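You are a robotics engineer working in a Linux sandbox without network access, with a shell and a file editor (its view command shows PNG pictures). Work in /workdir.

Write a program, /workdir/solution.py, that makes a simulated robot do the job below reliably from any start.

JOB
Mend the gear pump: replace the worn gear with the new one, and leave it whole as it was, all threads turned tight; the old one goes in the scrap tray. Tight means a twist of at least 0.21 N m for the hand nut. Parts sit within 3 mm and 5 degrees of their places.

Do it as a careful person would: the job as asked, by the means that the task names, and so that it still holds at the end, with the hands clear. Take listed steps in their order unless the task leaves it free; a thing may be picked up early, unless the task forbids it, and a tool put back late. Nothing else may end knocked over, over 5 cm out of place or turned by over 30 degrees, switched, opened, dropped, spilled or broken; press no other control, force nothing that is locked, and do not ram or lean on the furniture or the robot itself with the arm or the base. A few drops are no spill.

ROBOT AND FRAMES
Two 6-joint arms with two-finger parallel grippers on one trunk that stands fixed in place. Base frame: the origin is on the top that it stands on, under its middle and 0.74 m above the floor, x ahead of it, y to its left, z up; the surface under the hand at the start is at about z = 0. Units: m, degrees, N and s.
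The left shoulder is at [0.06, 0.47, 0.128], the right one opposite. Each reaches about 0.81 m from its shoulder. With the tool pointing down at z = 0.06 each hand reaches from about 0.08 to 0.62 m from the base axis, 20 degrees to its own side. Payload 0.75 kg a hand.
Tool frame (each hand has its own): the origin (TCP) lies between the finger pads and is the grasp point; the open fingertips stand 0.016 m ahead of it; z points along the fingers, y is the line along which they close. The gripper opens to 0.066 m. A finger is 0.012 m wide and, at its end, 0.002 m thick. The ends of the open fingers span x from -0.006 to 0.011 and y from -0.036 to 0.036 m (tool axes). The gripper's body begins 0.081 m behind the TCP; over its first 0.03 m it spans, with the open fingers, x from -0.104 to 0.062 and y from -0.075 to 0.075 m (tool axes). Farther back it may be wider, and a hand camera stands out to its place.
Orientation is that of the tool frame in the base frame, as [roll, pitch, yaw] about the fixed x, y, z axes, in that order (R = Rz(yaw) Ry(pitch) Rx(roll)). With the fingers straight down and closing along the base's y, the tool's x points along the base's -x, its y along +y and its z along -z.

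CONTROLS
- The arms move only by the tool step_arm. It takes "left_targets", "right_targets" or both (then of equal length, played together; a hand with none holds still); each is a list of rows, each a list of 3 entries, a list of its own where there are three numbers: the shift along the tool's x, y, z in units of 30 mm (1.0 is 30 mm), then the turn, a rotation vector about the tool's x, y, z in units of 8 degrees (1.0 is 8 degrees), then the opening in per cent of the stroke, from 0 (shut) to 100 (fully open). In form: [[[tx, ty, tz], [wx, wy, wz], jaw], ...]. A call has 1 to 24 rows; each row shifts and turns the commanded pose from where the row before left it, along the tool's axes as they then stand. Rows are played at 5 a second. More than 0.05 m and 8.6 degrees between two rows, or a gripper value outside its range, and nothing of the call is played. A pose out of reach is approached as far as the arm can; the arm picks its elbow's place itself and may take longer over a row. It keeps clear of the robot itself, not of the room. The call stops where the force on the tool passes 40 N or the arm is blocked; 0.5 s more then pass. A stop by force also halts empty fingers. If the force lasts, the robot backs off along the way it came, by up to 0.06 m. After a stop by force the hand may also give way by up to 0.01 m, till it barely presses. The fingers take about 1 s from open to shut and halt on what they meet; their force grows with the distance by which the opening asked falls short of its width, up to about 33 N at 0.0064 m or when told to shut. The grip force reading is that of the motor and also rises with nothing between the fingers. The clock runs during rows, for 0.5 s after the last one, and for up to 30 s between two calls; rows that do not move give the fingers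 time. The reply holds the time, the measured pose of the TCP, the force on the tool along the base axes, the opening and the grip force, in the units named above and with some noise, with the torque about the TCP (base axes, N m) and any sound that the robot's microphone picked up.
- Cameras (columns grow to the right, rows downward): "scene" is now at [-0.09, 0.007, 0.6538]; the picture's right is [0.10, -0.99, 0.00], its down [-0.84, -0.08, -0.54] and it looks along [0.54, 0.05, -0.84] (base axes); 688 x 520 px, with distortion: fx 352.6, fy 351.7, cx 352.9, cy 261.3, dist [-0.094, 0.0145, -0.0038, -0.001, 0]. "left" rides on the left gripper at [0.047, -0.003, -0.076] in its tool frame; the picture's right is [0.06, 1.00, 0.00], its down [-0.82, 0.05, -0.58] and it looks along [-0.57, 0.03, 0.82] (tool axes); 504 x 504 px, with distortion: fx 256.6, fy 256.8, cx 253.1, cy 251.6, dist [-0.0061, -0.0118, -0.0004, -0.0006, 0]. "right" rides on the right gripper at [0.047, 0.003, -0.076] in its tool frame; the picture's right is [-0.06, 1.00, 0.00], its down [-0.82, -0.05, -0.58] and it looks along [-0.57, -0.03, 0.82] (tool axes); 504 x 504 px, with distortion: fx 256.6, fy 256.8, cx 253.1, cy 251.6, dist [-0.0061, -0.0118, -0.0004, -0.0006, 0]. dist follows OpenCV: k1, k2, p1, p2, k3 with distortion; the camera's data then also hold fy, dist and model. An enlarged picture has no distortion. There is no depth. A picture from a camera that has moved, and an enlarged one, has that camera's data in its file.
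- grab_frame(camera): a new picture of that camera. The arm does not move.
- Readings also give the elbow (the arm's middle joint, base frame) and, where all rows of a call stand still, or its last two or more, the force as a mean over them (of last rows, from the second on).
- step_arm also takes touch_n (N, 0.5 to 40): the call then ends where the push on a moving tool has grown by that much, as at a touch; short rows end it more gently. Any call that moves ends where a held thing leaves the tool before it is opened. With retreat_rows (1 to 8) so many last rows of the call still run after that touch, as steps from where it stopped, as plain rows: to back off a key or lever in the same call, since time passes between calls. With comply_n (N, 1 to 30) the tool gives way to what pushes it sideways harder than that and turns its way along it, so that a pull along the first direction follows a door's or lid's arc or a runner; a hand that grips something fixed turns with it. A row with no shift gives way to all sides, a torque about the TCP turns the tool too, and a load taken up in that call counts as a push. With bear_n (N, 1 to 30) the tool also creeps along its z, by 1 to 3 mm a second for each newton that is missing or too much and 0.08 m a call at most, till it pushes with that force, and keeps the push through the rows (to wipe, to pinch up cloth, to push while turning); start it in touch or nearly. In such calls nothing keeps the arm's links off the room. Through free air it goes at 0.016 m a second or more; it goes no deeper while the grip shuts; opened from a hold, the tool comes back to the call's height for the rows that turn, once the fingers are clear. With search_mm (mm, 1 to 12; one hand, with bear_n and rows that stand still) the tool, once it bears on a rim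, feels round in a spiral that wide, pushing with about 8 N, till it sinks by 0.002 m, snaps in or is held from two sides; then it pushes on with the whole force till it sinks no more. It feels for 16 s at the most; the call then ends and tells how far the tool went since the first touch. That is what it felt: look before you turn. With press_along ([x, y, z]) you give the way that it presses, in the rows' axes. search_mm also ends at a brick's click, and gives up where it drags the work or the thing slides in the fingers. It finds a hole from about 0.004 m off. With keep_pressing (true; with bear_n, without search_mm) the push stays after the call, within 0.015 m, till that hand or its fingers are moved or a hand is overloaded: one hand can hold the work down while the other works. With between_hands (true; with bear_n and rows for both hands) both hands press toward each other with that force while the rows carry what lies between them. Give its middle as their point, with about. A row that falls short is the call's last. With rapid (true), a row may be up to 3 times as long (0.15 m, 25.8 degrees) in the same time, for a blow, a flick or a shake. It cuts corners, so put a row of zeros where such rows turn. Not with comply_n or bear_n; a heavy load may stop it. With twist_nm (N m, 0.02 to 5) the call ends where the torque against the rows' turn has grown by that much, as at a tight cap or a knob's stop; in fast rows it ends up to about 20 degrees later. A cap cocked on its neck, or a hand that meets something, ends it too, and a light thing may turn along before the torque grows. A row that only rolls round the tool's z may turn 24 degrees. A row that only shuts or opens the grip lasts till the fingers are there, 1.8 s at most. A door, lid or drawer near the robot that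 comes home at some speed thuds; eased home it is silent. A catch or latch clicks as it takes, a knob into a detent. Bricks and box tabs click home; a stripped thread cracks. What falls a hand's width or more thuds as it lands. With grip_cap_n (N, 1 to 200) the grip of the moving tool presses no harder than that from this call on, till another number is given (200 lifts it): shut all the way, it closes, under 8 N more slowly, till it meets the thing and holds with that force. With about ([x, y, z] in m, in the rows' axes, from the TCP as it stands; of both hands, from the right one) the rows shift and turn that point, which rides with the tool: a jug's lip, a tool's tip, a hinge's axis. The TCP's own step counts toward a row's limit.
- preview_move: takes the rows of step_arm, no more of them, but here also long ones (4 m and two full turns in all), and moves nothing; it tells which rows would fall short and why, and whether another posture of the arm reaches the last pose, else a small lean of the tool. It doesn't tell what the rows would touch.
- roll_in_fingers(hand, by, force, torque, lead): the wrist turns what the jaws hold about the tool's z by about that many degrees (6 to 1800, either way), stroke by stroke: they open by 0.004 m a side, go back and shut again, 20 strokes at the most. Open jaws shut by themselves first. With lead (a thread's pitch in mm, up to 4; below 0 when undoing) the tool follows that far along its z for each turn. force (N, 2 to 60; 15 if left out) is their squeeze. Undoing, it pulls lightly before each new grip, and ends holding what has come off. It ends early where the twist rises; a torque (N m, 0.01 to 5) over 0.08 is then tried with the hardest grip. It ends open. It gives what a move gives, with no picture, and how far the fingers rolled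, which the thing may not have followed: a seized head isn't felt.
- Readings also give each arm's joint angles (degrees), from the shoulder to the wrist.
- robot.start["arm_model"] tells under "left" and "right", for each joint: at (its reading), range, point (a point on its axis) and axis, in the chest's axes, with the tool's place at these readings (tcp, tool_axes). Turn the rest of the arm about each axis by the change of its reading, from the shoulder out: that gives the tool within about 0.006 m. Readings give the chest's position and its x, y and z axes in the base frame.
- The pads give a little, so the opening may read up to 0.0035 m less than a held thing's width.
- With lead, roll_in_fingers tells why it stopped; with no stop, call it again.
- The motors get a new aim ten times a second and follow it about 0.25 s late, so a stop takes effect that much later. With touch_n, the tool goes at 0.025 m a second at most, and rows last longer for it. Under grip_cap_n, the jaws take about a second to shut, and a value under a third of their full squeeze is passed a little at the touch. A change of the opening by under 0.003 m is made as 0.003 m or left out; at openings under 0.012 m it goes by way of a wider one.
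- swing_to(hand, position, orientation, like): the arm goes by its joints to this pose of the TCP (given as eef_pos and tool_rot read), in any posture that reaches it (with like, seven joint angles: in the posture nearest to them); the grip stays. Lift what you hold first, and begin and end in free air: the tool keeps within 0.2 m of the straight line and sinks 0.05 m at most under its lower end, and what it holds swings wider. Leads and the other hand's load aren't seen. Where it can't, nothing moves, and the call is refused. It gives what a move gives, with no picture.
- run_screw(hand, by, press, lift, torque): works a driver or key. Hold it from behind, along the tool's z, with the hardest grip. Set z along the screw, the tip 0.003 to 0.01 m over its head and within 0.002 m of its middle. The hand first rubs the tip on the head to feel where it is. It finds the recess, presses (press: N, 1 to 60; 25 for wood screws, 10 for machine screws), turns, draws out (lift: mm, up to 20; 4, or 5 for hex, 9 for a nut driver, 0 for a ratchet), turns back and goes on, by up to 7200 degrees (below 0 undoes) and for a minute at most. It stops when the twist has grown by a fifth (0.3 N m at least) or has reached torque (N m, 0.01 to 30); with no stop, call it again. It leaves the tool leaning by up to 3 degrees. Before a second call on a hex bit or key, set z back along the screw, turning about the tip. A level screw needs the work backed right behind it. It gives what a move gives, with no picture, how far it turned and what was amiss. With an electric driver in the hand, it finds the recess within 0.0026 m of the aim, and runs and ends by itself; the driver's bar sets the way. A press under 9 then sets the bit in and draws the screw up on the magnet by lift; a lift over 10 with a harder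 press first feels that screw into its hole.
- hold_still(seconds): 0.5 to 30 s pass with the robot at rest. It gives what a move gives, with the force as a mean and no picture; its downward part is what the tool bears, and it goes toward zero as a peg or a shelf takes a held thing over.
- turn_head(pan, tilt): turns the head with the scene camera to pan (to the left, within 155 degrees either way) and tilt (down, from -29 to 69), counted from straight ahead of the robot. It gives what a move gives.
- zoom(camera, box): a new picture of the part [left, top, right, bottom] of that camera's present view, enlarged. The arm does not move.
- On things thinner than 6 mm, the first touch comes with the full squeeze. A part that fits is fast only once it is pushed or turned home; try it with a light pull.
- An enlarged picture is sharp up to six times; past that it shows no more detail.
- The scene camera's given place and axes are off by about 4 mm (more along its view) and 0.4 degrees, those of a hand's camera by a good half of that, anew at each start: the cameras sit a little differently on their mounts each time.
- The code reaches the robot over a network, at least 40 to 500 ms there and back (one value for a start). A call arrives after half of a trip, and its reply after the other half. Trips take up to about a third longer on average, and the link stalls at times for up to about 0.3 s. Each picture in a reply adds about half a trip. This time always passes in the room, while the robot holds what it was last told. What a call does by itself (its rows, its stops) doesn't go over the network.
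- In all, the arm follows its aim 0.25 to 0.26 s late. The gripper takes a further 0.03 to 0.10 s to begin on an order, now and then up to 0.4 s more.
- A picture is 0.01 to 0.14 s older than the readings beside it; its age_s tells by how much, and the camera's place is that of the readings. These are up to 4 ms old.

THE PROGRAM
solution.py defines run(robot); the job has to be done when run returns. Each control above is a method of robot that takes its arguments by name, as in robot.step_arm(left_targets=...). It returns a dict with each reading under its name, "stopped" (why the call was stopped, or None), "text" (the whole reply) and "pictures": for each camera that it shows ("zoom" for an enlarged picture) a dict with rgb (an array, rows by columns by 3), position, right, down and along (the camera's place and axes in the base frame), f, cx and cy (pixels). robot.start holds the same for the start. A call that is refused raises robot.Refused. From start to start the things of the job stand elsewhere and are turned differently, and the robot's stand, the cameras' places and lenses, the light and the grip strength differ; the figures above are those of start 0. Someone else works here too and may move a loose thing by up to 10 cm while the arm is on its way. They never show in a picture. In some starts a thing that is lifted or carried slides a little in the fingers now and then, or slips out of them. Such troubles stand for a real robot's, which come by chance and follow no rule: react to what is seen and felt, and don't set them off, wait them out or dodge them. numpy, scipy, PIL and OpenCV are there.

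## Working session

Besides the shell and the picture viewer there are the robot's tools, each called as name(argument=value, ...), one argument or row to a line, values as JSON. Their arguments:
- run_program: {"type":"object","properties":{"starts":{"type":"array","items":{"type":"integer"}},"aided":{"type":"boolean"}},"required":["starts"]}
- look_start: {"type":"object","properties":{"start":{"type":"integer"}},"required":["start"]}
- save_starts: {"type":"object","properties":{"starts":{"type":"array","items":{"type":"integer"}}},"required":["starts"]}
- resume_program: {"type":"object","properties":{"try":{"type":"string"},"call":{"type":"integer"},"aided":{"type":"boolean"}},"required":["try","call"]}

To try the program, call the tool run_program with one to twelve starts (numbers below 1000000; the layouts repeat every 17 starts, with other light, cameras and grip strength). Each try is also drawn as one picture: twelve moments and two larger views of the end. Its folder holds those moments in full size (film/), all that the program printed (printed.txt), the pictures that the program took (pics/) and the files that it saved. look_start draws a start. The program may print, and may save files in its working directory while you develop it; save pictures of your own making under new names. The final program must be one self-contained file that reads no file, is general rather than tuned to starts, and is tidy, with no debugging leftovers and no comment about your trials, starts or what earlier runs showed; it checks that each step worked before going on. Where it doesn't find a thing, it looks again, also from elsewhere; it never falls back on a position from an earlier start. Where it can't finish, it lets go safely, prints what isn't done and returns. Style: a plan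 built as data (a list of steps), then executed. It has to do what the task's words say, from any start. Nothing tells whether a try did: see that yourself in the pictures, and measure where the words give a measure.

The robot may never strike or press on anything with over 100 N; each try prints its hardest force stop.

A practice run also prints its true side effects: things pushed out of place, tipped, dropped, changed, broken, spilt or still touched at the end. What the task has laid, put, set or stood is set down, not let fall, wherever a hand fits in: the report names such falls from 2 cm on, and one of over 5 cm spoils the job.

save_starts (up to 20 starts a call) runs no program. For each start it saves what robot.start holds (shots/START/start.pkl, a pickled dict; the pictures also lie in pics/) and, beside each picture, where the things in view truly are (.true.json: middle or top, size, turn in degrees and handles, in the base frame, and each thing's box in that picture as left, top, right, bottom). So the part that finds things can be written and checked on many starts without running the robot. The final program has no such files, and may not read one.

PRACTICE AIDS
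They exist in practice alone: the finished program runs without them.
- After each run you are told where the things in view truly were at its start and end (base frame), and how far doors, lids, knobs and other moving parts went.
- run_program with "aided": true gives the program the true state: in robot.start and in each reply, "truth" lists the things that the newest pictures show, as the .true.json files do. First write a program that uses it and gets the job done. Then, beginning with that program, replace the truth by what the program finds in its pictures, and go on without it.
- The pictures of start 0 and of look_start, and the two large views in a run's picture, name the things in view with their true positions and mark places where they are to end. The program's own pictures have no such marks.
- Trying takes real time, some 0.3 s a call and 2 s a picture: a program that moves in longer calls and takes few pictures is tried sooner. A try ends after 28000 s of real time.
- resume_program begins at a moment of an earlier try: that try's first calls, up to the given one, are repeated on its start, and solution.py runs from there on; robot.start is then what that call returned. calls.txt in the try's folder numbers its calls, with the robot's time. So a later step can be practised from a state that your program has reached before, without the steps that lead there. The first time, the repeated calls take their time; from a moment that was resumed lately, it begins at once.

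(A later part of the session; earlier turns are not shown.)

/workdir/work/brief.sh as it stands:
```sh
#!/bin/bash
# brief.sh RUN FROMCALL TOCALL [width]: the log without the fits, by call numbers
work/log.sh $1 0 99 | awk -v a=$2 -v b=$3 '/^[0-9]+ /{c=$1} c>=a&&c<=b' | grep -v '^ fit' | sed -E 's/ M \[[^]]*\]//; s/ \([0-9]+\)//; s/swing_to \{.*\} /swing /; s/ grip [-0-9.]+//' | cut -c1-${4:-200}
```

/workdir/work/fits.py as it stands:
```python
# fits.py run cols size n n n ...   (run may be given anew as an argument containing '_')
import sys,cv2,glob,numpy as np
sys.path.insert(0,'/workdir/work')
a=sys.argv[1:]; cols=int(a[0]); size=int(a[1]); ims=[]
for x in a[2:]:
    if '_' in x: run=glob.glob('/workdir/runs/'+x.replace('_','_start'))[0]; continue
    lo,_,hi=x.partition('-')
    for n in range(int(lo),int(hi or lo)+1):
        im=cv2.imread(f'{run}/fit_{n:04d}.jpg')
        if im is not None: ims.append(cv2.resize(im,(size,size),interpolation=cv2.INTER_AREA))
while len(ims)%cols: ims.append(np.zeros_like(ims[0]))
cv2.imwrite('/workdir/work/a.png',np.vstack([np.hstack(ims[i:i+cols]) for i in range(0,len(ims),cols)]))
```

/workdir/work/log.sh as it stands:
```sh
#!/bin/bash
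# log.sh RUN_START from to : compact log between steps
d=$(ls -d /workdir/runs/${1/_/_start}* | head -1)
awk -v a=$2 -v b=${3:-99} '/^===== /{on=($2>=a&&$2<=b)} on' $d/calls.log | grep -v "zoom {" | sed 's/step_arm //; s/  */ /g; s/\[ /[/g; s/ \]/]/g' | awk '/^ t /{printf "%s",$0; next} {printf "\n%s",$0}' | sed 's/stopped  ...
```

run_program(
  starts=[25,26,27,28,29,30,31,32],
  aided=true,
)

```text
start 25: the program ran to its end; ended at 390 s after 209 calls; force stops 0; side effects: pump idler is still touched; picture: runs/024_start25/film.png
truly, at the start (base frame, m): new gear middle [0.369, 0.367, 0.025], turned -126.0 degrees; wear plate middle [0.26, 0.272, 0.052], turned -90.0 degrees; bearing plate middle [0.26, 0.272, 0.061], turned -90.0 degrees; pump cover middle [0.26, 0.272, 0.077], turned -90.0 degrees; hand nut middle [0.26, 0.318, 0.084], turned -90.0 degrees; hand nut middle [0.26, 0.226, 0.084], turned -90.0 degrees; scrap tray top [0.174, 0.094, 0.004], turned -63.0 degrees; stirrer gland middle [0.262, -0.669, 0.077], turned -90.0 degrees; stem thermometer middle [0.2, -0.669, 0.049], turned -90.0 degrees; leaflet middle [0.539, -0.308, 0.133], turned -90.0 degrees; scrap tray middle [0.174, 0.094, 0.018], turned -63.0 degrees; leaflet middle [0.574, 0.209, 0.133], turned -99.0 degrees
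truly, at the end (base frame, m): drive gear middle [0.26, 0.287, 0.04], turned -90.0 degrees; new gear middle [0.369, 0.289, 0.058], turned 178.0 degrees; wear plate middle [-0.007, 0.278, 0.004], turned -120.0 degrees; bearing plate middle [0.053, 0.187, 0.005], turned -90.0 degrees; pump cover middle [0.143, 0.272, 0.011], turned -90.0 degrees; hand nut middle [0.287, 0.152, 0.009], turned -168.0 degrees; hand nut middle [0.239, 0.38, 0.009], turned -160.0 degrees; worn gear middle [0.173, 0.094, 0.029], turned -71.0 degrees; scrap tray top [0.174, 0.094, 0.004], turned -63.0 degrees; leaflet middle [0.574, 0.209, 0.133], turned -99.0 degrees; scrap tray middle [0.174, 0.094, 0.018], turned -63.0 degrees; stirrer gland middle [0.262, -0.669, 0.077], turned -90.0 degrees; stem thermometer middle [0.2, -0.669, 0.049], turned -90.0 degrees; centring ring middle [0.37, -0.052, 0.007], turned -90.0 degrees; centring ring middle [0.298, -0.052, 0.007], turned -90.0 degrees; leaflet middle [0.539, -0.308, 0.133], turned -90.0 degrees
step 0 find the pump ok call 11 t 11.2 real 35
   checkpoint 1 at call 12
step 1 take off the left nut ok call 48 t 104.8 real 281
   checkpoint 2 at call 49
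step 2 take off the right nut ok call 86 t 199.5 real 512
   checkpoint 3 at call 87
step 3 lift off the cover ok call 108 t 230.2 real 614
   checkpoint 4 at call 109
step 4 lift off the bearing plate ok call 130 t 261.9 real 716
   checkpoint 5 at call 131
step 5 lift off the wear plate ok call 153 t 296.3 real 820
   checkpoint 6 at call 154
step 6 find the worn gear ok call 159 t 302.5 real 840
   checkpoint 7 at call 160
step 7 put the worn gear in the scrap tray ok call 185 t 340.9 real 930
   checkpoint 8 at call 186
put in the new gear: a part is no longer where it was
put in the new gear: there is no free place on the mat
put in the new gear: there is no free place on the mat
step 8 put in the new gear FAILED call 209 t 388.4 real 1050

start 26: the program ran to its end; ended at 728 s after 453 calls; force stops 0; side effects: none; picture: runs/024_start26/film.png
truly, at the start (base frame, m): new gear middle [0.303, 0.414, 0.025], turned 166.0 degrees; wear plate middle [0.26, 0.272, 0.052], turned -90.0 degrees; bearing plate middle [0.26, 0.272, 0.061], turned -90.0 degrees; pump cover middle [0.26, 0.272, 0.077], turned -90.0 degrees; hand nut middle [0.26, 0.318, 0.084], turned -90.0 degrees; hand nut middle [0.26, 0.226, 0.084], turned -90.0 degrees; scrap tray top [0.214, 0.071, 0.004], turned -124.0 degrees; stirrer gland middle [0.262, -0.669, 0.077], turned -90.0 degrees; stem thermometer middle [0.2, -0.669, 0.049], turned -90.0 degrees; leaflet middle [0.524, 0.283, 0.133], turned -89.0 degrees; leaflet middle [0.539, -0.308, 0.133], turned -90.0 degrees; scrap tray middle [0.214, 0.071, 0.018], turned -124.0 degrees
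truly, at the end (base frame, m): new gear middle [0.26, 0.257, 0.04], turned -180.0 degrees; wear plate middle [0.26, 0.272, 0.052], turned -90.0 degrees; bearing plate middle [0.261, 0.272, 0.061], turned -90.0 degrees; pump cover middle [0.261, 0.272, 0.076], turned -90.0 degrees; hand nut middle [0.26, 0.318, 0.083], turned 170.0 degrees; hand nut middle [0.26, 0.226, 0.083], turned -155.0 degrees; worn gear middle [0.215, 0.074, 0.029], turned -72.0 degrees; scrap tray top [0.214, 0.071, 0.004], turned -124.0 degrees; scrap tray middle [0.214, 0.071, 0.018], turned -124.0 degrees; centring ring middle [0.226, -0.052, 0.007], turned -90.0 degrees; centring ring middle [0.298, -0.052, 0.007], turned -90.0 degrees; hose nozzle middle [0.24, -0.122, 0.024], turned -90.0 degrees; vent plug middle [0.315, -0.118, 0.024], turned -90.0 degrees; centring ring middle [0.37, -0.052, 0.007], turned -90.0 degrees; stirrer gland middle [0.262, -0.669, 0.077], turned -90.0 degrees; stem thermometer middle [0.2, -0.669, 0.049], turned -90.0 degrees
step 0 find the pump ok call 11 t 10.3 real 32
   checkpoint 1 at call 12
step 1 take off the left nut ok call 51 t 104.1 real 279
   checkpoint 2 at call 52
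step 2 take off the right nut ok call 89 t 195.2 real 496
   checkpoint 3 at call 90
step 3 lift off the cover ok call 110 t 223.6 real 586
   checkpoint 4 at call 111
step 4 lift off the bearing plate ok call 134 t 254.9 real 687
   checkpoint 5 at call 135
step 5 lift off the wear plate ok call 155 t 286.0 real 785
   checkpoint 6 at call 156
step 6 find the worn gear ok call 162 t 294.5 real 809
   checkpoint 7 at call 163
step 7 put the worn gear in the scrap tray ok call 186 t 327.9 real 891
   checkpoint 8 at call 187
step 8 put in the new gear ok call 214 t 362.1 real 982
   checkpoint 9 at call 215
step 9 put back the wear plate ok call 245 t 401.0 real 1105
   checkpoint 10 at call 246
step 10 put back the bearing plate ok call 272 t 432.7 real 1218
   checkpoint 11 at call 273
step 11 put back the cover ok call 299 t 463.2 real 1318
   checkpoint 12 at call 300
step 12 screw on the left nut ok call 361 t 573.5 real 1664
   checkpoint 13 at call 362
step 13 screw on the right nut ok call 427 t 691.4 real 2006
   checkpoint 14 at call 428
step 14 go over the left nut again ok call 444 t 711.4 real 2075
   checkpoint 15 at call 445
step 15 see that the worn gear is still in the tray ok call 449 t 721.2 real 2094
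   checkpoint 16 at call 450
step 16 take the hand away ok call 453 t 727.8 real 2104
   checkpoint 17 at call 453

start 27: the program ran to its end; ended at 880 s after 478 calls; force stops 0; side effects: none; picture: runs/024_start27/film.png
truly, at the start (base frame, m): new gear middle [0.207, 0.463, 0.025], turned 67.0 degrees; wear plate middle [0.26, 0.272, 0.052], turned -90.0 degrees; bearing plate middle [0.26, 0.272, 0.061], turned -90.0 degrees; pump cover middle [0.26, 0.272, 0.077], turned -90.0 degrees; hand nut middle [0.26, 0.318, 0.084], turned -90.0 degrees; hand nut middle [0.26, 0.226, 0.084], turned -90.0 degrees; scrap tray top [0.178, 0.065, 0.004], turned -76.0 degrees; stirrer gland middle [0.262, -0.669, 0.077], turned -90.0 degrees; stem thermometer middle [0.2, -0.669, 0.049], turned -90.0 degrees; leaflet middle [0.539, -0.308, 0.133], turned -90.0 degrees; leaflet middle [0.561, 0.157, 0.133], turned -108.0 degrees; scrap tray middle [0.178, 0.065, 0.018], turned -76.0 degrees
truly, at the end (base frame, m): new gear middle [0.26, 0.257, 0.04], turned -36.0 degrees; wear plate middle [0.26, 0.272, 0.052], turned -90.0 degrees; bearing plate middle [0.26, 0.272, 0.061], turned -90.0 degrees; pump cover middle [0.26, 0.272, 0.077], turned -90.0 degrees; hand nut middle [0.26, 0.318, 0.084], turned 174.0 degrees; hand nut middle [0.26, 0.226, 0.084], turned -176.0 degrees; worn gear middle [0.178, 0.066, 0.029], turned -71.0 degrees; scrap tray top [0.178, 0.065, 0.004], turned -76.0 degrees; scrap tray middle [0.178, 0.065, 0.018], turned -76.0 degrees; centring ring middle [0.226, -0.052, 0.007], turned -90.0 degrees; centring ring middle [0.298, -0.052, 0.007], turned -90.0 degrees; hose nozzle middle [0.24, -0.122, 0.024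], turned -90.0 degrees; vent plug middle [0.315, -0.118, 0.024], turned -90.0 degrees; stirrer gland middle [0.262, -0.669, 0.077], turned -90.0 degrees; centring ring middle [0.37, -0.052, 0.007], turned -90.0 degrees; stem thermometer middle [0.2, -0.669, 0.049], turned -90.0 degrees
step 0 find the pump ok call 11 t 15.1 real 45
   checkpoint 1 at call 12
step 1 take off the left nut ok call 49 t 115.9 real 317
   checkpoint 2 at call 50
step 2 take off the right nut ok call 86 t 213.9 real 562
   checkpoint 3 at call 87
step 3 lift off the cover ok call 107 t 247.2 real 666
   checkpoint 4 at call 108
step 4 lift off the bearing plate ok call 130 t 283.9 real 789
   checkpoint 5 at call 131
lift off the wear plate: stopped in row 6 (left hand): the held thing left the tool; the commanded pose is now the measured one
step 5 lift off the wear plate ok call 165 t 340.1 real 956
   checkpoint 6 at call 166
step 6 find the worn gear ok call 171 t 347.4 real 978
   checkpoint 7 at call 172
step 7 put the worn gear in the scrap tray ok call 195 t 388.2 real 1081
   checkpoint 8 at call 196
step 8 put in the new gear ok call 222 t 428.6 real 1191
   checkpoint 9 at call 223
step 9 put back the wear plate ok call 248 t 467.8 real 1317
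   checkpoint 10 at call 249
put back the bearing plate: a part is no longer where it was
step 10 put back the bearing plate ok call 285 t 525.0 real 1505
   checkpoint 11 at call 286
step 11 put back the cover ok call 313 t 563.1 real 1647
   checkpoint 12 at call 314
step 12 screw on the left nut ok call 377 t 693.1 real 2029
   checkpoint 13 at call 378
screw on the right nut: a part is not down in its place
step 13 screw on the right nut ok call 452 t 836.7 real 2428
   checkpoint 14 at call 453
step 14 go over the left nut again ok call 469 t 860.3 real 2499
   checkpoint 15 at call 470
step 15 see that the worn gear is still in the tray ok call 474 t 872.0 real 2518
   checkpoint 16 at call 475
step 16 take the hand away ok call 478 t 879.9 real 2531
   checkpoint 17 at call 478

start 28: the program ran to its end; ended at 269 s after 155 calls; force stops 0; side effects: pump wear is still touched; picture: runs/024_start28/film.png
truly, at the start (base frame, m): new gear middle [0.352, 0.363, 0.025], turned -134.0 degrees; wear plate middle [0.26, 0.272, 0.052], turned -90.0 degrees; bearing plate middle [0.26, 0.272, 0.061], turned -90.0 degrees; pump cover middle [0.26, 0.272, 0.077], turned -90.0 degrees; hand nut middle [0.26, 0.318, 0.084], turned -90.0 degrees; hand nut middle [0.26, 0.226, 0.084], turned -90.0 degrees; scrap tray top [0.235, 0.084, 0.004], turned -59.0 degrees; stirrer gland middle [0.262, -0.669, 0.077], turned -90.0 degrees; stem thermometer middle [0.2, -0.669, 0.049], turned -90.0 degrees; leaflet middle [0.539, -0.308, 0.133], turned -90.0 degrees; leaflet middle [0.529, 0.142, 0.133], turned -86.0 degrees; paddle stirrer middle [0.475, -0.765, 0.09], turned -90.0 degrees; scrap tray middle [0.235, 0.084, 0.018], turned -59.0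 degrees
truly, at the end (base frame, m): drive gear middle [0.26, 0.287, 0.04], turned -90.0 degrees; new gear middle [0.352, 0.363, 0.025], turned -134.0 degrees; wear plate middle [0.259, 0.273, 0.113], turned -90.0 degrees; bearing plate middle [0.041, 0.201, 0.005], turned -60.0 degrees; pump cover middle [0.141, 0.248, 0.011], turned -90.0 degrees; hand nut middle [0.243, 0.38, 0.009], turned -168.0 degrees; hand nut middle [0.139, 0.145, 0.009], turned -168.0 degrees; worn gear middle [0.26, 0.257, 0.04], turned -72.0 degrees; scrap tray top [0.235, 0.084, 0.004], turned -59.0 degrees; scrap tray middle [0.235, 0.084, 0.018], turned -59.0 degrees; leaflet middle [0.529, 0.142, 0.133], turned -86.0 degrees; stirrer gland middle [0.262, -0.669, 0.077], turned -90.0 degrees; stem thermometer middle [0.2, -0.669, 0.049], turned -90.0 degrees; centring ring middle [0.226, -0.052, 0.007], turned -90.0 degrees; centring ring middle [0.298, -0.052, 0.007], turned -90.0 degrees; centring ring middle [0.37, -0.052, 0.007], turned -90.0 degrees
step 0 find the pump ok call 11 t 10.4 real 33
   checkpoint 1 at call 12
step 1 take off the left nut ok call 51 t 100.9 real 278
   checkpoint 2 at call 52
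step 2 take off the right nut ok call 90 t 190.7 real 505
   checkpoint 3 at call 91
step 3 lift off the cover ok call 113 t 218.8 real 594
   checkpoint 4 at call 114
step 4 lift off the bearing plate ok call 137 t 249.3 real 698
   checkpoint 5 at call 138
lift off the wear plate: there is no free place on the mat
lift off the wear plate: there is no free place on the mat
lift off the wear plate: there is no free place on the mat
step 5 lift off the wear plate FAILED call 155 t 268.4 real 764

start 29: the program ran to its end; ended at 840 s after 480 calls; force stops 0; side effects: none; picture: runs/024_start29/film.png
truly, at the start (base frame, m): new gear middle [0.122, 0.2, 0.025], turned -38.0 degrees; wear plate middle [0.21, 0.222, 0.052], turned -90.0 degrees; bearing plate middle [0.21, 0.222, 0.061], turned -90.0 degrees; pump cover middle [0.21, 0.222, 0.077], turned -90.0 degrees; hand nut middle [0.21, 0.268, 0.084], turned -90.0 degrees; hand nut middle [0.21, 0.176, 0.084], turned -90.0 degrees; scrap tray top [0.202, 0.021, 0.004], turned -104.0 degrees; leaflet middle [0.489, -0.358, 0.133], turned -90.0 degrees; stirrer gland middle [0.212, -0.719, 0.077], turned -90.0 degrees; leaflet middle [0.511, 0.115, 0.133], turned -76.0 degrees; vacuum sensor middle [0.34, -0.172, 0.026], turned -90.0 degrees; vent plug middle [0.265, -0.168, 0.024], turned -90.0 degrees; scrap tray middle [0.202, 0.021, 0.018], turned -104.0 degrees; hose nozzle middle [0.19, -0.172, 0.024], turned -90.0 degrees; paddle stirrer middle [0.425, -0.815, 0.09], turned -90.0 degrees
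truly, at the end (base frame, m): new gear middle [0.21, 0.206, 0.04], turned 0.0 degrees; wear plate middle [0.21, 0.222, 0.052], turned -90.0 degrees; bearing plate middle [0.21, 0.221, 0.061], turned -90.0 degrees; pump cover middle [0.21, 0.221, 0.077], turned -90.0 degrees; hand nut middle [0.21, 0.268, 0.084], turned -156.0 degrees; hand nut middle [0.21, 0.176, 0.084], turned -143.0 degrees; worn gear middle [0.202, 0.024, 0.029], turned -72.0 degrees; scrap tray top [0.202, 0.021, 0.004], turned -104.0 degrees; scrap tray middle [0.202, 0.021, 0.018], turned -104.0 degrees; centring ring middle [0.176, -0.102, 0.007], turned -90.0 degrees; centring ring middle [0.248, -0.102, 0.007], turned -90.0 degrees; centring ring middle [0.32, -0.102, 0.007], turned -90.0 degrees; hose nozzle middle [0.19, -0.172, 0.024], turned -90.0 degrees; vent plug middle [0.265, -0.168, 0.024], turned -90.0 degrees; vacuum sensor middle [0.34, -0.172, 0.026], turned -90.0 degrees; leaflet middle [0.489, -0.358, 0.133], turned -90.0 degrees
step 0 find the pump ok call 11 t 11.7 real 37
   checkpoint 1 at call 12
step 1 take off the left nut ok call 49 t 109.6 real 324
   checkpoint 2 at call 50
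step 2 take off the right nut ok call 88 t 208.8 real 590
   checkpoint 3 at call 89
step 3 lift off the cover ok call 109 t 240.5 real 702
   checkpoint 4 at call 110
lift off the bearing plate: stopped in row 7 (left hand): the held thing left the tool; the commanded pose is now the measured one
step 4 lift off the bearing plate ok call 143 t 291.4 real 877
   checkpoint 5 at call 144
step 5 lift off the wear plate ok call 165 t 328.9 real 987
   checkpoint 6 at call 166
step 6 find the worn gear ok call 172 t 338.2 real 1016
   checkpoint 7 at call 173
step 7 put the worn gear in the scrap tray ok call 196 t 376.3 real 1113
   checkpoint 8 at call 197
step 8 put in the new gear ok call 223 t 411.9 real 1211
   checkpoint 9 at call 224
step 9 put back the wear plate ok call 249 t 450.1 real 1340
   checkpoint 10 at call 250
step 10 put back the bearing plate ok call 280 t 493.8 real 1489
   checkpoint 11 at call 281
step 11 put back the cover ok call 308 t 531.3 real 1629
   checkpoint 12 at call 309
step 12 screw on the left nut ok call 366 t 648.6 real 1975
   checkpoint 13 at call 367
step 13 screw on the right nut ok call 451 t 795.8 real 2411
   checkpoint 14 at call 452
step 14 go over the left nut again ok call 471 t 821.5 real 2509
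   checkpoint 15 at call 472
step 15 see that the worn gear is still in the tray ok call 476 t 832.2 real 2529
   checkpoint 16 at call 477
step 16 take the hand away ok call 480 t 839.8 real 2539
   checkpoint 17 at call 480

start 30: the program ran to its end; ended at 814 s after 444 calls; force stops 0; side effects: none; picture: runs/024_start30/film.png
truly, at the start (base frame, m): new gear middle [0.095, 0.33, 0.025], turned -78.0 degrees; wear plate middle [0.21, 0.222, 0.052], turned -90.0 degrees; bearing plate middle [0.21, 0.222, 0.061], turned -90.0 degrees; pump cover middle [0.21, 0.222, 0.077], turned -90.0 degrees; hand nut middle [0.21, 0.268, 0.084], turned -90.0 degrees; hand nut middle [0.21, 0.176, 0.084], turned -90.0 degrees; scrap tray top [0.154, 0.021, 0.004], turned -78.0 degrees; leaflet middle [0.489, -0.358, 0.133], turned -90.0 degrees; stirrer gland middle [0.212, -0.719, 0.077], turned -90.0 degrees; vacuum sensor middle [0.34, -0.172, 0.026], turned -90.0 degrees; vent plug middle [0.265, -0.168, 0.024], turned -90.0 degrees; hose nozzle middle [0.19, -0.172, 0.024], turned -90.0 degrees
truly, at the end (base frame, m): wear plate middle [0.21, 0.222, 0.052], turned -90.0 degrees; bearing plate middle [0.21, 0.222, 0.061], turned -90.0 degrees; pump cover middle [0.21, 0.221, 0.077], turned -90.0 degrees; hand nut middle [0.21, 0.268, 0.084], turned -134.0 degrees; hand nut middle [0.21, 0.176, 0.084], turned -147.0 degrees; worn gear middle [0.155, 0.023, 0.029], turned -72.0 degrees; scrap tray top [0.154, 0.021, 0.004], turned -78.0 degrees; scrap tray middle [0.154, 0.021, 0.018], turned -78.0 degrees; centring ring middle [0.176, -0.102, 0.007], turned -90.0 degrees; centring ring middle [0.248, -0.102, 0.007], turned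 -90.0 degrees; hose nozzle middle [0.19, -0.172, 0.024], turned -90.0 degrees; vent plug middle [0.265, -0.168, 0.024], turned -90.0 degrees; centring ring middle [0.32, -0.102, 0.007], turned -90.0 degrees; leaflet middle [0.489, -0.358, 0.133], turned -90.0 degrees; vacuum sensor middle [0.34, -0.172, 0.026], turned -90.0 degrees; stirrer gland middle [0.212, -0.719, 0.077], turned -90.0 degrees
step 0 find the pump ok call 11 t 13.8 real 42
   checkpoint 1 at call 12
step 1 take off the left nut ok call 51 t 115.8 real 331
   checkpoint 2 at call 52
step 2 take off the right nut ok call 88 t 213.2 real 589
   checkpoint 3 at call 89
step 3 lift off the cover ok call 109 t 245.8 real 701
   checkpoint 4 at call 110
step 4 lift off the bearing plate ok call 130 t 279.4 real 823
   checkpoint 5 at call 131
step 5 lift off the wear plate ok call 152 t 316.9 real 941
   checkpoint 6 at call 153
step 6 find the worn gear ok call 159 t 325.6 real 965
   checkpoint 7 at call 160
step 7 put the worn gear in the scrap tray ok call 184 t 366.1 real 1073
   checkpoint 8 at call 185
step 8 put in the new gear ok call 214 t 407.3 real 1191
   checkpoint 9 at call 215
step 9 put back the wear plate ok call 241 t 447.7 real 1322
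   checkpoint 10 at call 242
step 10 put back the bearing plate ok call 266 t 484.2 real 1449
   checkpoint 11 at call 267
step 11 put back the cover ok call 295 t 523.2 real 1591
   checkpoint 12 at call 296
step 12 screw on the left nut ok call 355 t 646.6 real 1958
   checkpoint 13 at call 356
step 13 screw on the right nut ok call 418 t 771.4 real 2338
   checkpoint 14 at call 419
step 14 go over the left nut again ok call 435 t 795.4 real 2410
   checkpoint 15 at call 436
step 15 see that the worn gear is still in the tray ok call 440 t 806.4 real 2430
   checkpoint 16 at call 441
step 16 take the hand away ok call 444 t 814.2 real 2444
   checkpoint 17 at call 444

start 31: the program ran to its end; ended at 759 s after 479 calls; force stops 0; side effects: none; picture: runs/024_start31/film.png
truly, at the start (base frame, m): new gear middle [0.377, 0.204, 0.025], turned 109.0 degrees; wear plate middle [0.26, 0.272, 0.052], turned -90.0 degrees; bearing plate middle [0.26, 0.272, 0.061], turned -90.0 degrees; pump cover middle [0.26, 0.272, 0.077], turned -90.0 degrees; hand nut middle [0.26, 0.318, 0.084], turned -90.0 degrees; hand nut middle [0.26, 0.226, 0.084], turned -90.0 degrees; scrap tray top [0.161, 0.097, 0.004], turned -102.0 degrees; stirrer gland middle [0.262, -0.669, 0.077], turned -90.0 degrees; stem thermometer middle [0.2, -0.669, 0.049], turned -90.0 degrees; leaflet middle [0.55, 0.219, 0.133], turned -86.0 degrees; leaflet middle [0.539, -0.308, 0.133], turned -90.0 degrees; scrap tray middle [0.161, 0.097, 0.018], turned -102.0 degrees
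truly, at the end (base frame, m): new gear middle [0.26, 0.257, 0.04], turned 144.0 degrees; wear plate middle [0.259, 0.272, 0.052], turned -90.0 degrees; bearing plate middle [0.259, 0.273, 0.061], turned -90.0 degrees; pump cover middle [0.26, 0.272, 0.077], turned -90.0 degrees; hand nut middle [0.26, 0.318, 0.084], turned 161.0 degrees; hand nut middle [0.26, 0.226, 0.084], turned 163.0 degrees; worn gear middle [0.161, 0.1, 0.029], turned -57.0 degrees; scrap tray top [0.161, 0.097, 0.004], turned -102.0 degrees; scrap tray middle [0.161, 0.097, 0.018], turned -102.0 degrees; centring ring middle [0.226, -0.052, 0.007], turned -90.0 degrees; centring ring middle [0.298, -0.052, 0.007], turned -90.0 degrees; stirrer gland middle [0.262, -0.669, 0.077], turned -90.0 degrees; hose nozzle middle [0.24, -0.122, 0.024], turned -90.0 degrees; stem thermometer middle [0.2, -0.669, 0.049], turned -90.0 degrees; vent plug middle [0.315, -0.118, 0.024], turned -90.0 degrees; centring ring middle [0.37, -0.052, 0.007], turned -90.0 degrees
step 0 find the pump ok call 11 t 11.4 real 35
   checkpoint 1 at call 12
step 1 take off the left nut ok call 50 t 103.8 real 295
   checkpoint 2 at call 51
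step 2 take off the right nut ok call 87 t 193.9 real 535
   checkpoint 3 at call 88
step 3 lift off the cover ok call 108 t 220.8 real 625
   checkpoint 4 at call 109
step 4 lift off the bearing plate ok call 129 t 249.1 real 725
   checkpoint 5 at call 130
step 5 lift off the wear plate ok call 152 t 280.6 real 832
   checkpoint 6 at call 153
step 6 find the worn gear ok call 158 t 286.7 real 852
   checkpoint 7 at call 159
step 7 put the worn gear in the scrap tray ok call 185 t 324.0 real 949
   checkpoint 8 at call 186
step 8 put in the new gear ok call 213 t 358.3 real 1054
   checkpoint 9 at call 214
step 9 put back the wear plate ok call 242 t 392.4 real 1165
   checkpoint 10 at call 243
put back the bearing plate: a part is no longer where it was
put back the bearing plate: stopped in row 5 (left hand): the held thing left the tool; the commanded pose is now the measured one
step 10 put back the bearing plate ok call 294 t 463.5 real 1366
   checkpoint 11 at call 295
step 11 put back the cover ok call 321 t 492.7 real 1477
   checkpoint 12 at call 322
step 12 screw on the left nut ok call 389 t 610.3 real 1855
   checkpoint 13 at call 390
step 13 screw on the right nut ok call 451 t 721.3 real 2189
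   checkpoint 14 at call 452
step 14 go over the left nut again ok call 470 t 742.8 real 2269
   checkpoint 15 at call 471
step 15 see that the worn gear is still in the tray ok call 475 t 752.1 real 2288
   checkpoint 16 at call 476
step 16 take the hand away ok call 479 t 758.5 real 2298
   checkpoint 17 at call 479

start 32: the program ran to its end; ended at 174 s after 86 calls; force stops 0; side effects: none; picture: runs/024_start32/film.png
truly, at the start (base frame, m): new gear middle [0.221, 0.405, 0.025], turned 63.0 degrees; wear plate middle [0.26, 0.272, 0.052], turned -90.0 degrees; bearing plate middle [0.26, 0.272, 0.061], turned -90.0 degrees; pump cover middle [0.26, 0.272, 0.077], turned -90.0 degrees; hand nut middle [0.26, 0.318, 0.084], turned -90.0 degrees; hand nut middle [0.26, 0.226, 0.084], turned -90.0 degrees; scrap tray top [0.329, 0.097, 0.004], turned -96.0 degrees; stirrer gland middle [0.262, -0.669, 0.077], turned -90.0 degrees; stem thermometer middle [0.2, -0.669, 0.049], turned -90.0 degrees; leaflet middle [0.539, -0.308, 0.133], turned -90.0 degrees; leaflet middle [0.519, 0.186, 0.133], turned -87.0 degrees
truly, at the end (base frame, m): new gear middle [0.221, 0.405, 0.025], turned 63.0 degrees; wear plate middle [0.26, 0.272, 0.052], turned -90.0 degrees; bearing plate middle [0.26, 0.272, 0.061], turned -90.0 degrees; pump cover middle [0.26, 0.272, 0.077], turned -90.0 degrees; hand nut middle [0.068, 0.169, 0.009], turned -166.0 degrees; hand nut middle [0.26, 0.226, 0.084], turned -90.0 degrees; scrap tray top [0.329, 0.097, 0.004], turned -96.0 degrees; scrap tray middle [0.329, 0.097, 0.018], turned -96.0 degrees; leaflet middle [0.519, 0.186, 0.133], turned -87.0 degrees; centring ring middle [0.226, -0.052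, 0.007], turned -90.0 degrees; centring ring middle [0.298, -0.052, 0.007], turned -90.0 degrees; centring ring middle [0.37, -0.052, 0.007], turned -90.0 degrees; stirrer gland middle [0.262, -0.669, 0.077], turned -90.0 degrees; stem thermometer middle [0.2, -0.669, 0.049], turned -90.0 degrees; vent plug middle [0.315, -0.118, 0.024], turned -90.0 degrees; hose nozzle middle [0.24, -0.122, 0.024], turned -90.0 degrees
step 0 find the pump ok call 11 t 16.5 real 46
   checkpoint 1 at call 12
step 1 take off the left nut ok call 47 t 116.2 real 300
   checkpoint 2 at call 48
take off the right nut: stopped in row 6 (left hand): the held thing left the tool; the commanded pose is now the measured one
take off the right nut: stopped in row 5 (left hand): the held thing left the tool; the commanded pose is now the measured one
take off the right nut: stopped in row 6 (left hand): the held thing left the tool; the commanded pose is now the measured one
step 2 take off the right nut FAILED call 86 t 173.3 real 465
```

```bash
cd /workdir; work/brief.sh 024_32 48 90 190 | grep -v "TRUE\|>" | tail -60
```

```text
48 hold_still {'seconds': 0.5} t 118.5 F [0. 0.5 -8.] open 35.1 q5 -16.7 tip [-96.51 194.82 52.58] yaw -14.8 tilt [0.8 0.06]
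PRINT checkpoint 2 at call 48
===== 2 take off the right nut
49 rows 13 d [91.58 173.47 -86.58] w [-0.95 -2.07 1.] jaw 35.4 t 122.1 F [-9.4 8.7 -6.5] open 35.1 q5 -55.3 tip [-44.17 2.04 133.53] yaw -15.3 tilt [-0.41 -0.31]
 recognise right nut True sup 0.86 tilt 3 centre [-44.6 1.96 89.97]
52 rows 3 d [0.04 -1.48 36.07] w [1.07 0.73 -0.37] jaw 35.4 t 125.2 F [2.4 -0.9 7.] open 35.1 q5 -54.8 tip [-44.52 2.45 110.76] yaw -15.0 tilt [-0.12 -0.26]
 recognise right nut True sup 0.89 tilt 1 centre [-45.76 -2.26 93.62]
55 {'touch_n': 25} rows 5 d [2.55 2.72 17.67] w [0.88 0.07 -0.51] jaw 35.4 t 129.1 F [0.1 -0.9 5.7] open 35.1 q5 -55.3 tip [-46.17 -1.88 92.93] yaw -14.9 tilt [-0.05 0.45]
56 rows 3 d [-1.89 0.79 -5.87] w [-0.61 -0.56 0.08] jaw 0.0 t 130.9 F [-1.7 -0.2 -0.8] open 28.1 q5 -55.3 tip [-45.95 -1.57 92.71] yaw -14.9 tilt [0.07 0.52]
57 rows 6 d [-3.83 -1.17 -27.14] w [-0.66 -0.57 0.43] jaw 0.0 t 133.5 F [-0.6 -0.5 0.4] open 0.0 q5 -55.1 tip [-46.17 -0.96 113.11] yaw -14.8 tilt [0.16 0.48]
 STOP row 6 (left hand): the held thing left the tool
58 swing t 134.7 F [-0.6 1.1 -2.7]
PRINT take off the right nut: row 6 (left hand): the held thing left the tool
59 rows 3 d [0.12 -0.12 0.35] w [0.05 0.04 -0.] jaw 35.4 t 136.5 F [-1.5 0.5 -1.5] open 35.1 q5 -55.1 tip [-46.18 -1.04 113.54] yaw -14.8 tilt [0.15 0.46]
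60 rows 1 d [-0.85 0.36 -4.11] w [-0.24 -0.19 0.07] jaw 35.4 t 137.7 F [-2.8 2.4 -7.8] open 35.1 q5 -55.2 tip [-45.68 -0.75 113.68] yaw -14.8 tilt [0.22 0.66]
61 rows 6 d [-1.64 -1.35 -35.03] w [-0.73 -0.07 0.77] jaw 35.4 t 139.9 F [-0.8 1.3 -9.4] open 35.1 q5 -55.0 tip [-44.57 0.23 144.89] yaw -14.9 tilt [0.69 0.66]
 recognise right nut False sup 0.30 tilt 2 centre [-45.03 0.63 96.06]
 recognise right nut True sup 0.90 tilt 3 centre [-43.97 1.28 90.2]
65 rows 3 d [3.98 -3.86 48.6] w [1.43 0.71 -0.75] jaw 35.4 t 143.9 F [2.9 -2.6 5.8] open 35.1 q5 -55.0 tip [-44.13 1.95 109.26] yaw -15.0 tilt [0.09 0.36]
 recognise right nut True sup 0.88 tilt 1 centre [-45.2 -1.11 95.49]
68 rows 1 d [-0.8 7.2 -8.35] w [-0.62 -0.01 0.32] jaw 35.4 t 146.5 F [-9.1 8.7 -5.4] open 35.1 q5 -55.4 tip [-44.71 -0.33 115.14] yaw -15.3 tilt [0.16 -0.02]
69 {'touch_n': 25} rows 5 d [2.47 -1.69 23.96] w [0.4 0.01 -0.81] jaw 35.4 t 148.6 F [2.1 -1.5 7.4] open 35.1 q5 -55.3 tip [-45.12 -1.81 96.75] yaw -15.1 tilt [-0.06 -0.17]
70 rows 3 d [-1.57 1.36 -7.08] w [-0.96 -0.47 0.46] jaw 0.0 t 150.7 F [-0.4 -0.9 0.4] open 28.1 q5 -55.3 tip [-44.86 -1.28 96.4] yaw -15.1 tilt [-0.01 0.02]
71 rows 5 d [-3.68 -0.22 -26.15] w [-0.64 -0.63 0.5] jaw 0.0 t 153.3 F [0.6 -0.2 1.3] open 0.0 q5 -55.4 tip [-44.96 -1.36 116.31] yaw -15.1 tilt [-0. 0.05]
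 STOP row 5 (left hand): the held thing left the tool
72 swing t 154.4 F [-0.8 1.6 -
PRINT take off the right nut: row 5 (left hand): the held thing left the tool
73 rows 3 d [0.12 -0.12 0.35] w [0.05 0.04 -0.] jaw 35.4 t 156.3 F [-1.1 0.5 -2.4] open 35.1 q5 -55.4 tip [-45.09 -1.41 116.62] yaw -15.1 tilt [-0.02 0.04]
74 rows 1 d [-0.25 0.02 -0.17] w [0.04 0.02 0.02] jaw 35.4 t 157.4 F [-1.1 1.1 -2.1] open 35.1 q5 -55.4 tip [-45.09 -1.41 116.62] yaw -15.1 tilt [-0.02 0.04]
75 rows 6 d [-3.07 -1.38 -39.34] w [-0.66 -0.35 0.36] jaw 35.4 t 159.6 F [-0.4 0.5 -10.4] open 35.1 q5 -54.9 tip [-44.52 0.09 144.73] yaw -14.9 tilt [0.85 0.66]
 recognise right nut False sup 0.28 tilt 2 centre [-44.84 0.69 96.63]
 recognise right nut True sup 0.90 tilt 3 centre [-44.11 1.36 90.24]
79 rows 3 d [3.7 -2.81 52.31] w [1.5 0.89 -0.46] jaw 35.4 t 163.3 F [2.4 -0.3 6.6] open 35.1 q5 -54.9 tip [-44.38 1.57 112.41] yaw -15.2 tilt [-0.06 -0.25]
 recognise right nut True sup 0.87 tilt 0 centre [-45.2 -1.18 95.89]
82 rows 1 d [-1.44 6.24 -10.06] w [-0.28 -0.35 -0.06] jaw 35.4 t 165.9 F [-9.7 8.7 -4.9] open 35.1 q5 -55.3 tip [-44.82 -0.26 115.59] yaw -15.2 tilt [0.42 0.17]
83 {'touch_n': 25} rows 5 d [3.48 -1.09 24.47] w [0.21 0.15 -0.55] jaw 35.4 t 167.8 F [1. -3.1 6.2] open 35.1 q5 -55.3 tip [-44.68 -1.28 97.14] yaw -15.1 tilt [0.2 0.06]
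84 rows 3 d [-1.42 1.01 -7.34] w [-0.83 -0.29 0.32] jaw 0.0 t 169.6 F [-4.1 3.2 -1.4] open 28.1 q5 -55.3 tip [-44.75 -1.04 95.88] yaw -15.1 tilt [0.25 0.25]
85 rows 6 d [-4.09 -0.51 -26.36] w [-0.61 -0.67 0.46] jaw 0.0 t 172.2 F [-0.2 -0.1 1.] open 0.0 q5 -55.4 tip [-45.03 -1.18 115.71] yaw -15.2 tilt [0.33 0.12]
 STOP row 6 (left hand): the held thing left the tool
86 swing t 173.3 F [-1.7 0.3 -2
PRINT take off the right nut: row 6 (left hand): the held thing left the tool
PRINT step 2 take off the right nut FAILED call 86 t 173.3 real 465
LEADS [-0.26 -1.68 -0.8 -0.14 -0.42 -0.2 0.09 -0.07 0.26 0.31 0.25 0.12]
```

```bash
cd /workdir && work/log.sh 024_32 0 2 | grep "fit \|====\|recog\|TRUE" | head -50 | cut -c1-170
```

```text
===== 0 find the pump
 fit 1 other sup 0.94 n 564 [261.18 271.01 0.03] yaw 90.1 tilt [-0.14 -0.3] off [4.01 -3.18 0.03 -0.14 -0.3 0.08]
 fit 2 other sup 0.16 n 95 [164.18 390.52 0.] yaw 172.9 tilt [-0.07 0.09] off [3.44 -7.6 0. 0.08 0.08 1.05]
 > identify [-178.12 -65.38 0.] first fit 3
 fit 3 TRAY sup 0.95 n 145 [-175.3 -72.57 -4.16] yaw 173.9 tilt [0.32 0.67] off [-2.4 -0.19 -4.16 0.7 -0.25 -0.55]
 recognise tray True sup 0.95 tilt 1 centre [-175.21 -72.36 13.34]
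 TRUE scrap tray [-175. -69. 4.] yaw -186.0 tilt None None
 > identify [133.87 36.16 0.] first fit 4
 fit 4 GEAR sup 0.34 n 67 [120.73 51.63 5.32] yaw -69.2 tilt [31.49 -31.85] off [-6.48 -2.79 -3.74 -4.82 5.53 -3.28]
 fit 5 GEAR sup 0.33 n 74 [121.36 50.84 17.83] yaw -71.9 tilt [32.38 -34.75] off [-8.94 -3.08 2.31 -1.54 -4.52 0.55]
 fit 6 GEAR sup 0.50 n 159 [120.03 52.14 7.52] yaw -66.0 tilt [19.94 -20.38] off [-9.83 -2.83 0.26 -2.12 -0.67 -5.01]
 fit 7 GEAR sup 0.39 n 94 [153.05 23.92 0.36] yaw 140.9 tilt [-29.29 26.2] off [-2.23 -1.3 -6.16 1.18 -1.71 0.71]
 fit 8 GEAR sup 0.39 n 103 [144.84 29.87 5.85] yaw 151.3 tilt [-23.28 18.65] off [-4.5 -0.24 1.65 -0.49 1.47 0.76]
 fit 9 GEAR sup 0.38 n 102 [145.88 17.1 3.74] yaw 91.0 tilt [-18.56 38.83] off [-4.73 -1.61 -4.15 1.94 4.48 -1.79]
 fit 10 GEAR sup 0.38 n 114 [122.98 49.96 14.51] yaw -80.6 tilt [36.58 -38.63] off [-0.19 -0.36 2.51 -1.33 -7.46 5.04]
 fit 11 GEAR sup 0.36 n 69 [130.53 51.41 3.12] yaw -102.0 tilt [20.78 -41.53] off [-0.56 -0.38 -0.64 -7.54 7.26 -11.69]
 fit 12 GEAR sup 0.90 n 299 [129.21 42.04 6.31] yaw -27.5 tilt [0.01 -0.09] off [-4.21 1.05 6.31 0.07 0.04 -1.92]
 fit 13 other sup 0.94 n 65 [129.22 41.98 6.32] yaw -27.5 tilt [-0.08 0.02] off [0.05 -0.05 0.02 -0.05 -0.12 -0.]
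 fit 14 other sup 0.54 n 34 [129.19 41.85 52.35] yaw -27.5 tilt [0.06 0.04] off [0.04 0.12 -0.05 -0.01 0.08 0.]
 fit 15 GEAR sup 0.92 n 303 [129.09 42.17 6.51] yaw -27.5 tilt [0. -0.1] off [-0.16 0.06 0.21 0.02 0. 0.02]
 recognise new gear True sup 0.92 tilt 0 centre [129.09 42.12 31.51]
 TRUE new gear [133. 39. 25.] yaw -27.0 tilt 0 [0.0, 0.05]
 fit 16 other sup 0.97 n 162 [3.48 -0.45 162.6] yaw 90.0 tilt [-0.65 -0.77] off [-0.54 3.19 3.63 0.19 -0.11 0.05]
 fit 17 other sup 0.95 n 456 [-1.62 14.9 1.89] yaw 2.9 tilt [1.76 -3.51] off [-0.84 14.97 1.89 3.6 1.58 -0.2]
===== 1 take off the left nut
 fit 18 PUMP sup 0.98 n 236 [0.61 -1.45 -0.02] yaw -0.0 tilt [-0.06 -0.02] off [0.61 -1.45 -0.02 0.02 -0.06 -0.03]
 fit 19 NUT sup 0.95 n 104 [46.53 -0.09 75.32] yaw 1.3 tilt [-1.74 0.05] off [0.53 -0.09 0.32 -0.07 -1.74 1.29]
 recognise left nut True sup 0.95 tilt 2 centre [46.26 -0.08 83.91]
 TRUE hand nut [46. -0. 84.] yaw -180.0 tilt 0 [0.075, 0.092]
 TRUE hand nut [-46. -0. 84.] yaw -180.0 tilt 0 [0.075, 0.092]
 fit 20 PUMP sup 0.91 n 189 [-0.25 0.16 -0.09] yaw -0.0 tilt [-0. 0.] off [-0.25 0.16 -0.09 -0. -0. -0.03]
 fit 21 NUT sup 0.85 n 94 [46.58 -0.22 75.53] yaw 1.8 tilt [-1.73 0.51] off [0.58 -0.22 0.21 -0.54 -1.72 1.81]
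 recognise left nut True sup 0.85 tilt 2 centre [46.32 -0.14 84.12]
 TRUE hand nut [46. -0. 84.] yaw -180.0 tilt 0 [0.075, 0.092]
 TRUE hand nut [-46. -0. 84.] yaw -180.0 tilt 0 [0.075, 0.092]
 fit 22 NUT sup 0.81 n 82 [46.57 -0.47 106.66] yaw -140.9 tilt [0.24 0.47] off [0.82 0.51 0.53 0.02 -0.07 0.57]
 recognise left nut True sup 0.81 tilt 1 centre [46.61 -0.4 115.26]
 TRUE hand nut [47. -0. 115.] yaw -37.0 tilt 1 [0.106, 0.124]
 TRUE hand nut [-46. -0. 84.] yaw -180.0 tilt 0 [0.075, 0.092]
 fit 23 NUT sup 0.91 n 92 [-101.51 193.24 34.34] yaw 1.1 tilt [0.72 0.11] off [0.29 -0.43 -0.29 0.06 -0.11 0.44]
 recognise left nut True sup 0.91 tilt 1 centre [-101.4 193.25 42.94]
 TRUE hand nut [-105. 190. 41.] yaw -256.0 tilt 0 [0.032, 0.049]
 TRUE hand nut [-46. -0. 84.] yaw -180.0 tilt 0 [0.075, 0.092]
 fit 24 NUT sup 0.93 n 112 [-99.79 194.46 2.22] yaw 1.4 tilt [1.19 -0.29] off [-0.47 -0.65 2.22 0.31 1.18 0.93]
 recognise left nut True sup 0.93 tilt 1 centre [-99.61 194.42 10.82]
 TRUE hand nut [-103. 192. 9.] yaw -256.0 tilt 0 [0.0, 0.017]
 TRUE hand nut [-46. -0. 84.] yaw -180.0 tilt 0 [0.075, 0.092]
===== 2 take off the right nut
 fit 25 PUMP sup 0.87 n 111 [-3.14 0.56 -9.29] yaw -0.0 tilt [-0.06 -0.13] off [-3.14 0.56 -9.29 0.13 -0.06 -0.02]
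 fit 26 NUT sup 0.86 n 92 [-44.94 1.64 81.38] yaw -0.5 tilt [2.26 2.17] off [1.06 1.64 6.38 -2.17 2.25 -0.42]
```

```bash
cd /workdir && work/log.sh 024_32 2 2 | grep "fit " | cut -c1-170; python3 work/fits.py 3 500 024_32 25 26 27 28 18 19
```

```text
 fit 25 PUMP sup 0.87 n 111 [-3.14 0.56 -9.29] yaw -0.0 tilt [-0.06 -0.13] off [-3.14 0.56 -9.29 0.13 -0.06 -0.02]
 fit 26 NUT sup 0.86 n 92 [-44.94 1.64 81.38] yaw -0.5 tilt [2.26 2.17] off [1.06 1.64 6.38 -2.17 2.25 -0.42]
 fit 27 PUMP sup 0.57 n 52 [-1.26 0.16 1.07] yaw 0.1 tilt [0.41 0.21] off [-1.26 0.16 1.07 -0.21 0.41 0.07]
 fit 28 PUMP sup 0.83 n 40 [2.15 6.14 -3.] yaw 0.3 tilt [-0.38 -0.86] off [2.15 6.14 -3. 0.86 -0.38 0.31]
 fit 29 NUT sup 0.89 n 110 [-45.73 -2.06 85.02] yaw 0.8 tilt [-0.22 -1.3] off [0.27 -2.06 3.64 1.29 -0.23 0.85]
 fit 30 PUMP sup 0.97 n 113 [-0.07 -0.36 2.29] yaw 0.1 tilt [0.25 0.2] off [-0.07 -0.36 2.29 -0.2 0.25 0.06]
 fit 31 NUT sup 0.30 n 35 [-45.28 0.53 87.46] yaw -0.9 tilt [1.67 0.62] off [0.72 0.53 -6.84 -0.63 1.66 -0.93]
 fit 32 NUT sup 0.90 n 103 [-44.36 0.94 81.61] yaw 0.1 tilt [2.6 2.28] off [1.64 0.94 0.61 -2.28 2.6 0.12]
 fit 33 PUMP sup 0.91 n 83 [-1.59 -1.1 -3.14] yaw -0.1 tilt [0.62 0.01] off [-1.59 -1.1 -3.14 -0.01 0.62 -0.05]
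 fit 34 NUT sup 0.88 n 106 [-45.26 -1.02 86.89] yaw -0.6 tilt [0.41 -0.63] off [0.74 -1.02 5.27 0.63 0.42 -0.63]
 fit 35 PUMP sup 0.94 n 113 [-0.13 -0.02 0.71] yaw 0.0 tilt [0.17 0.13] off [-0.13 -0.02 0.71 -0.13 0.17 0.01]
 fit 36 NUT sup 0.28 n 32 [-45.17 0.56 88.03] yaw -0.6 tilt [2.19 0.88] off [0.83 0.56 -6.27 -0.89 2.19 -0.59]
 fit 37 NUT sup 0.90 n 104 [-44.5 1.09 81.66] yaw -0.0 tilt [2.56 1.82] off [1.5 1.09 0.66 -1.82 2.56 0.02]
 fit 38 PUMP sup 0.92 n 84 [-1.08 -0.73 -1.14] yaw 0.1 tilt [0.7 -0.01] off [-1.08 -0.73 -1.14 0.01 0.7 0.06]
 fit 39 NUT sup 0.87 n 106 [-45.24 -1.13 87.29] yaw -0.4 tilt [0.27 -0.38] off [0.76 -1.13 5.64 0.38 0.27 -0.41]
```

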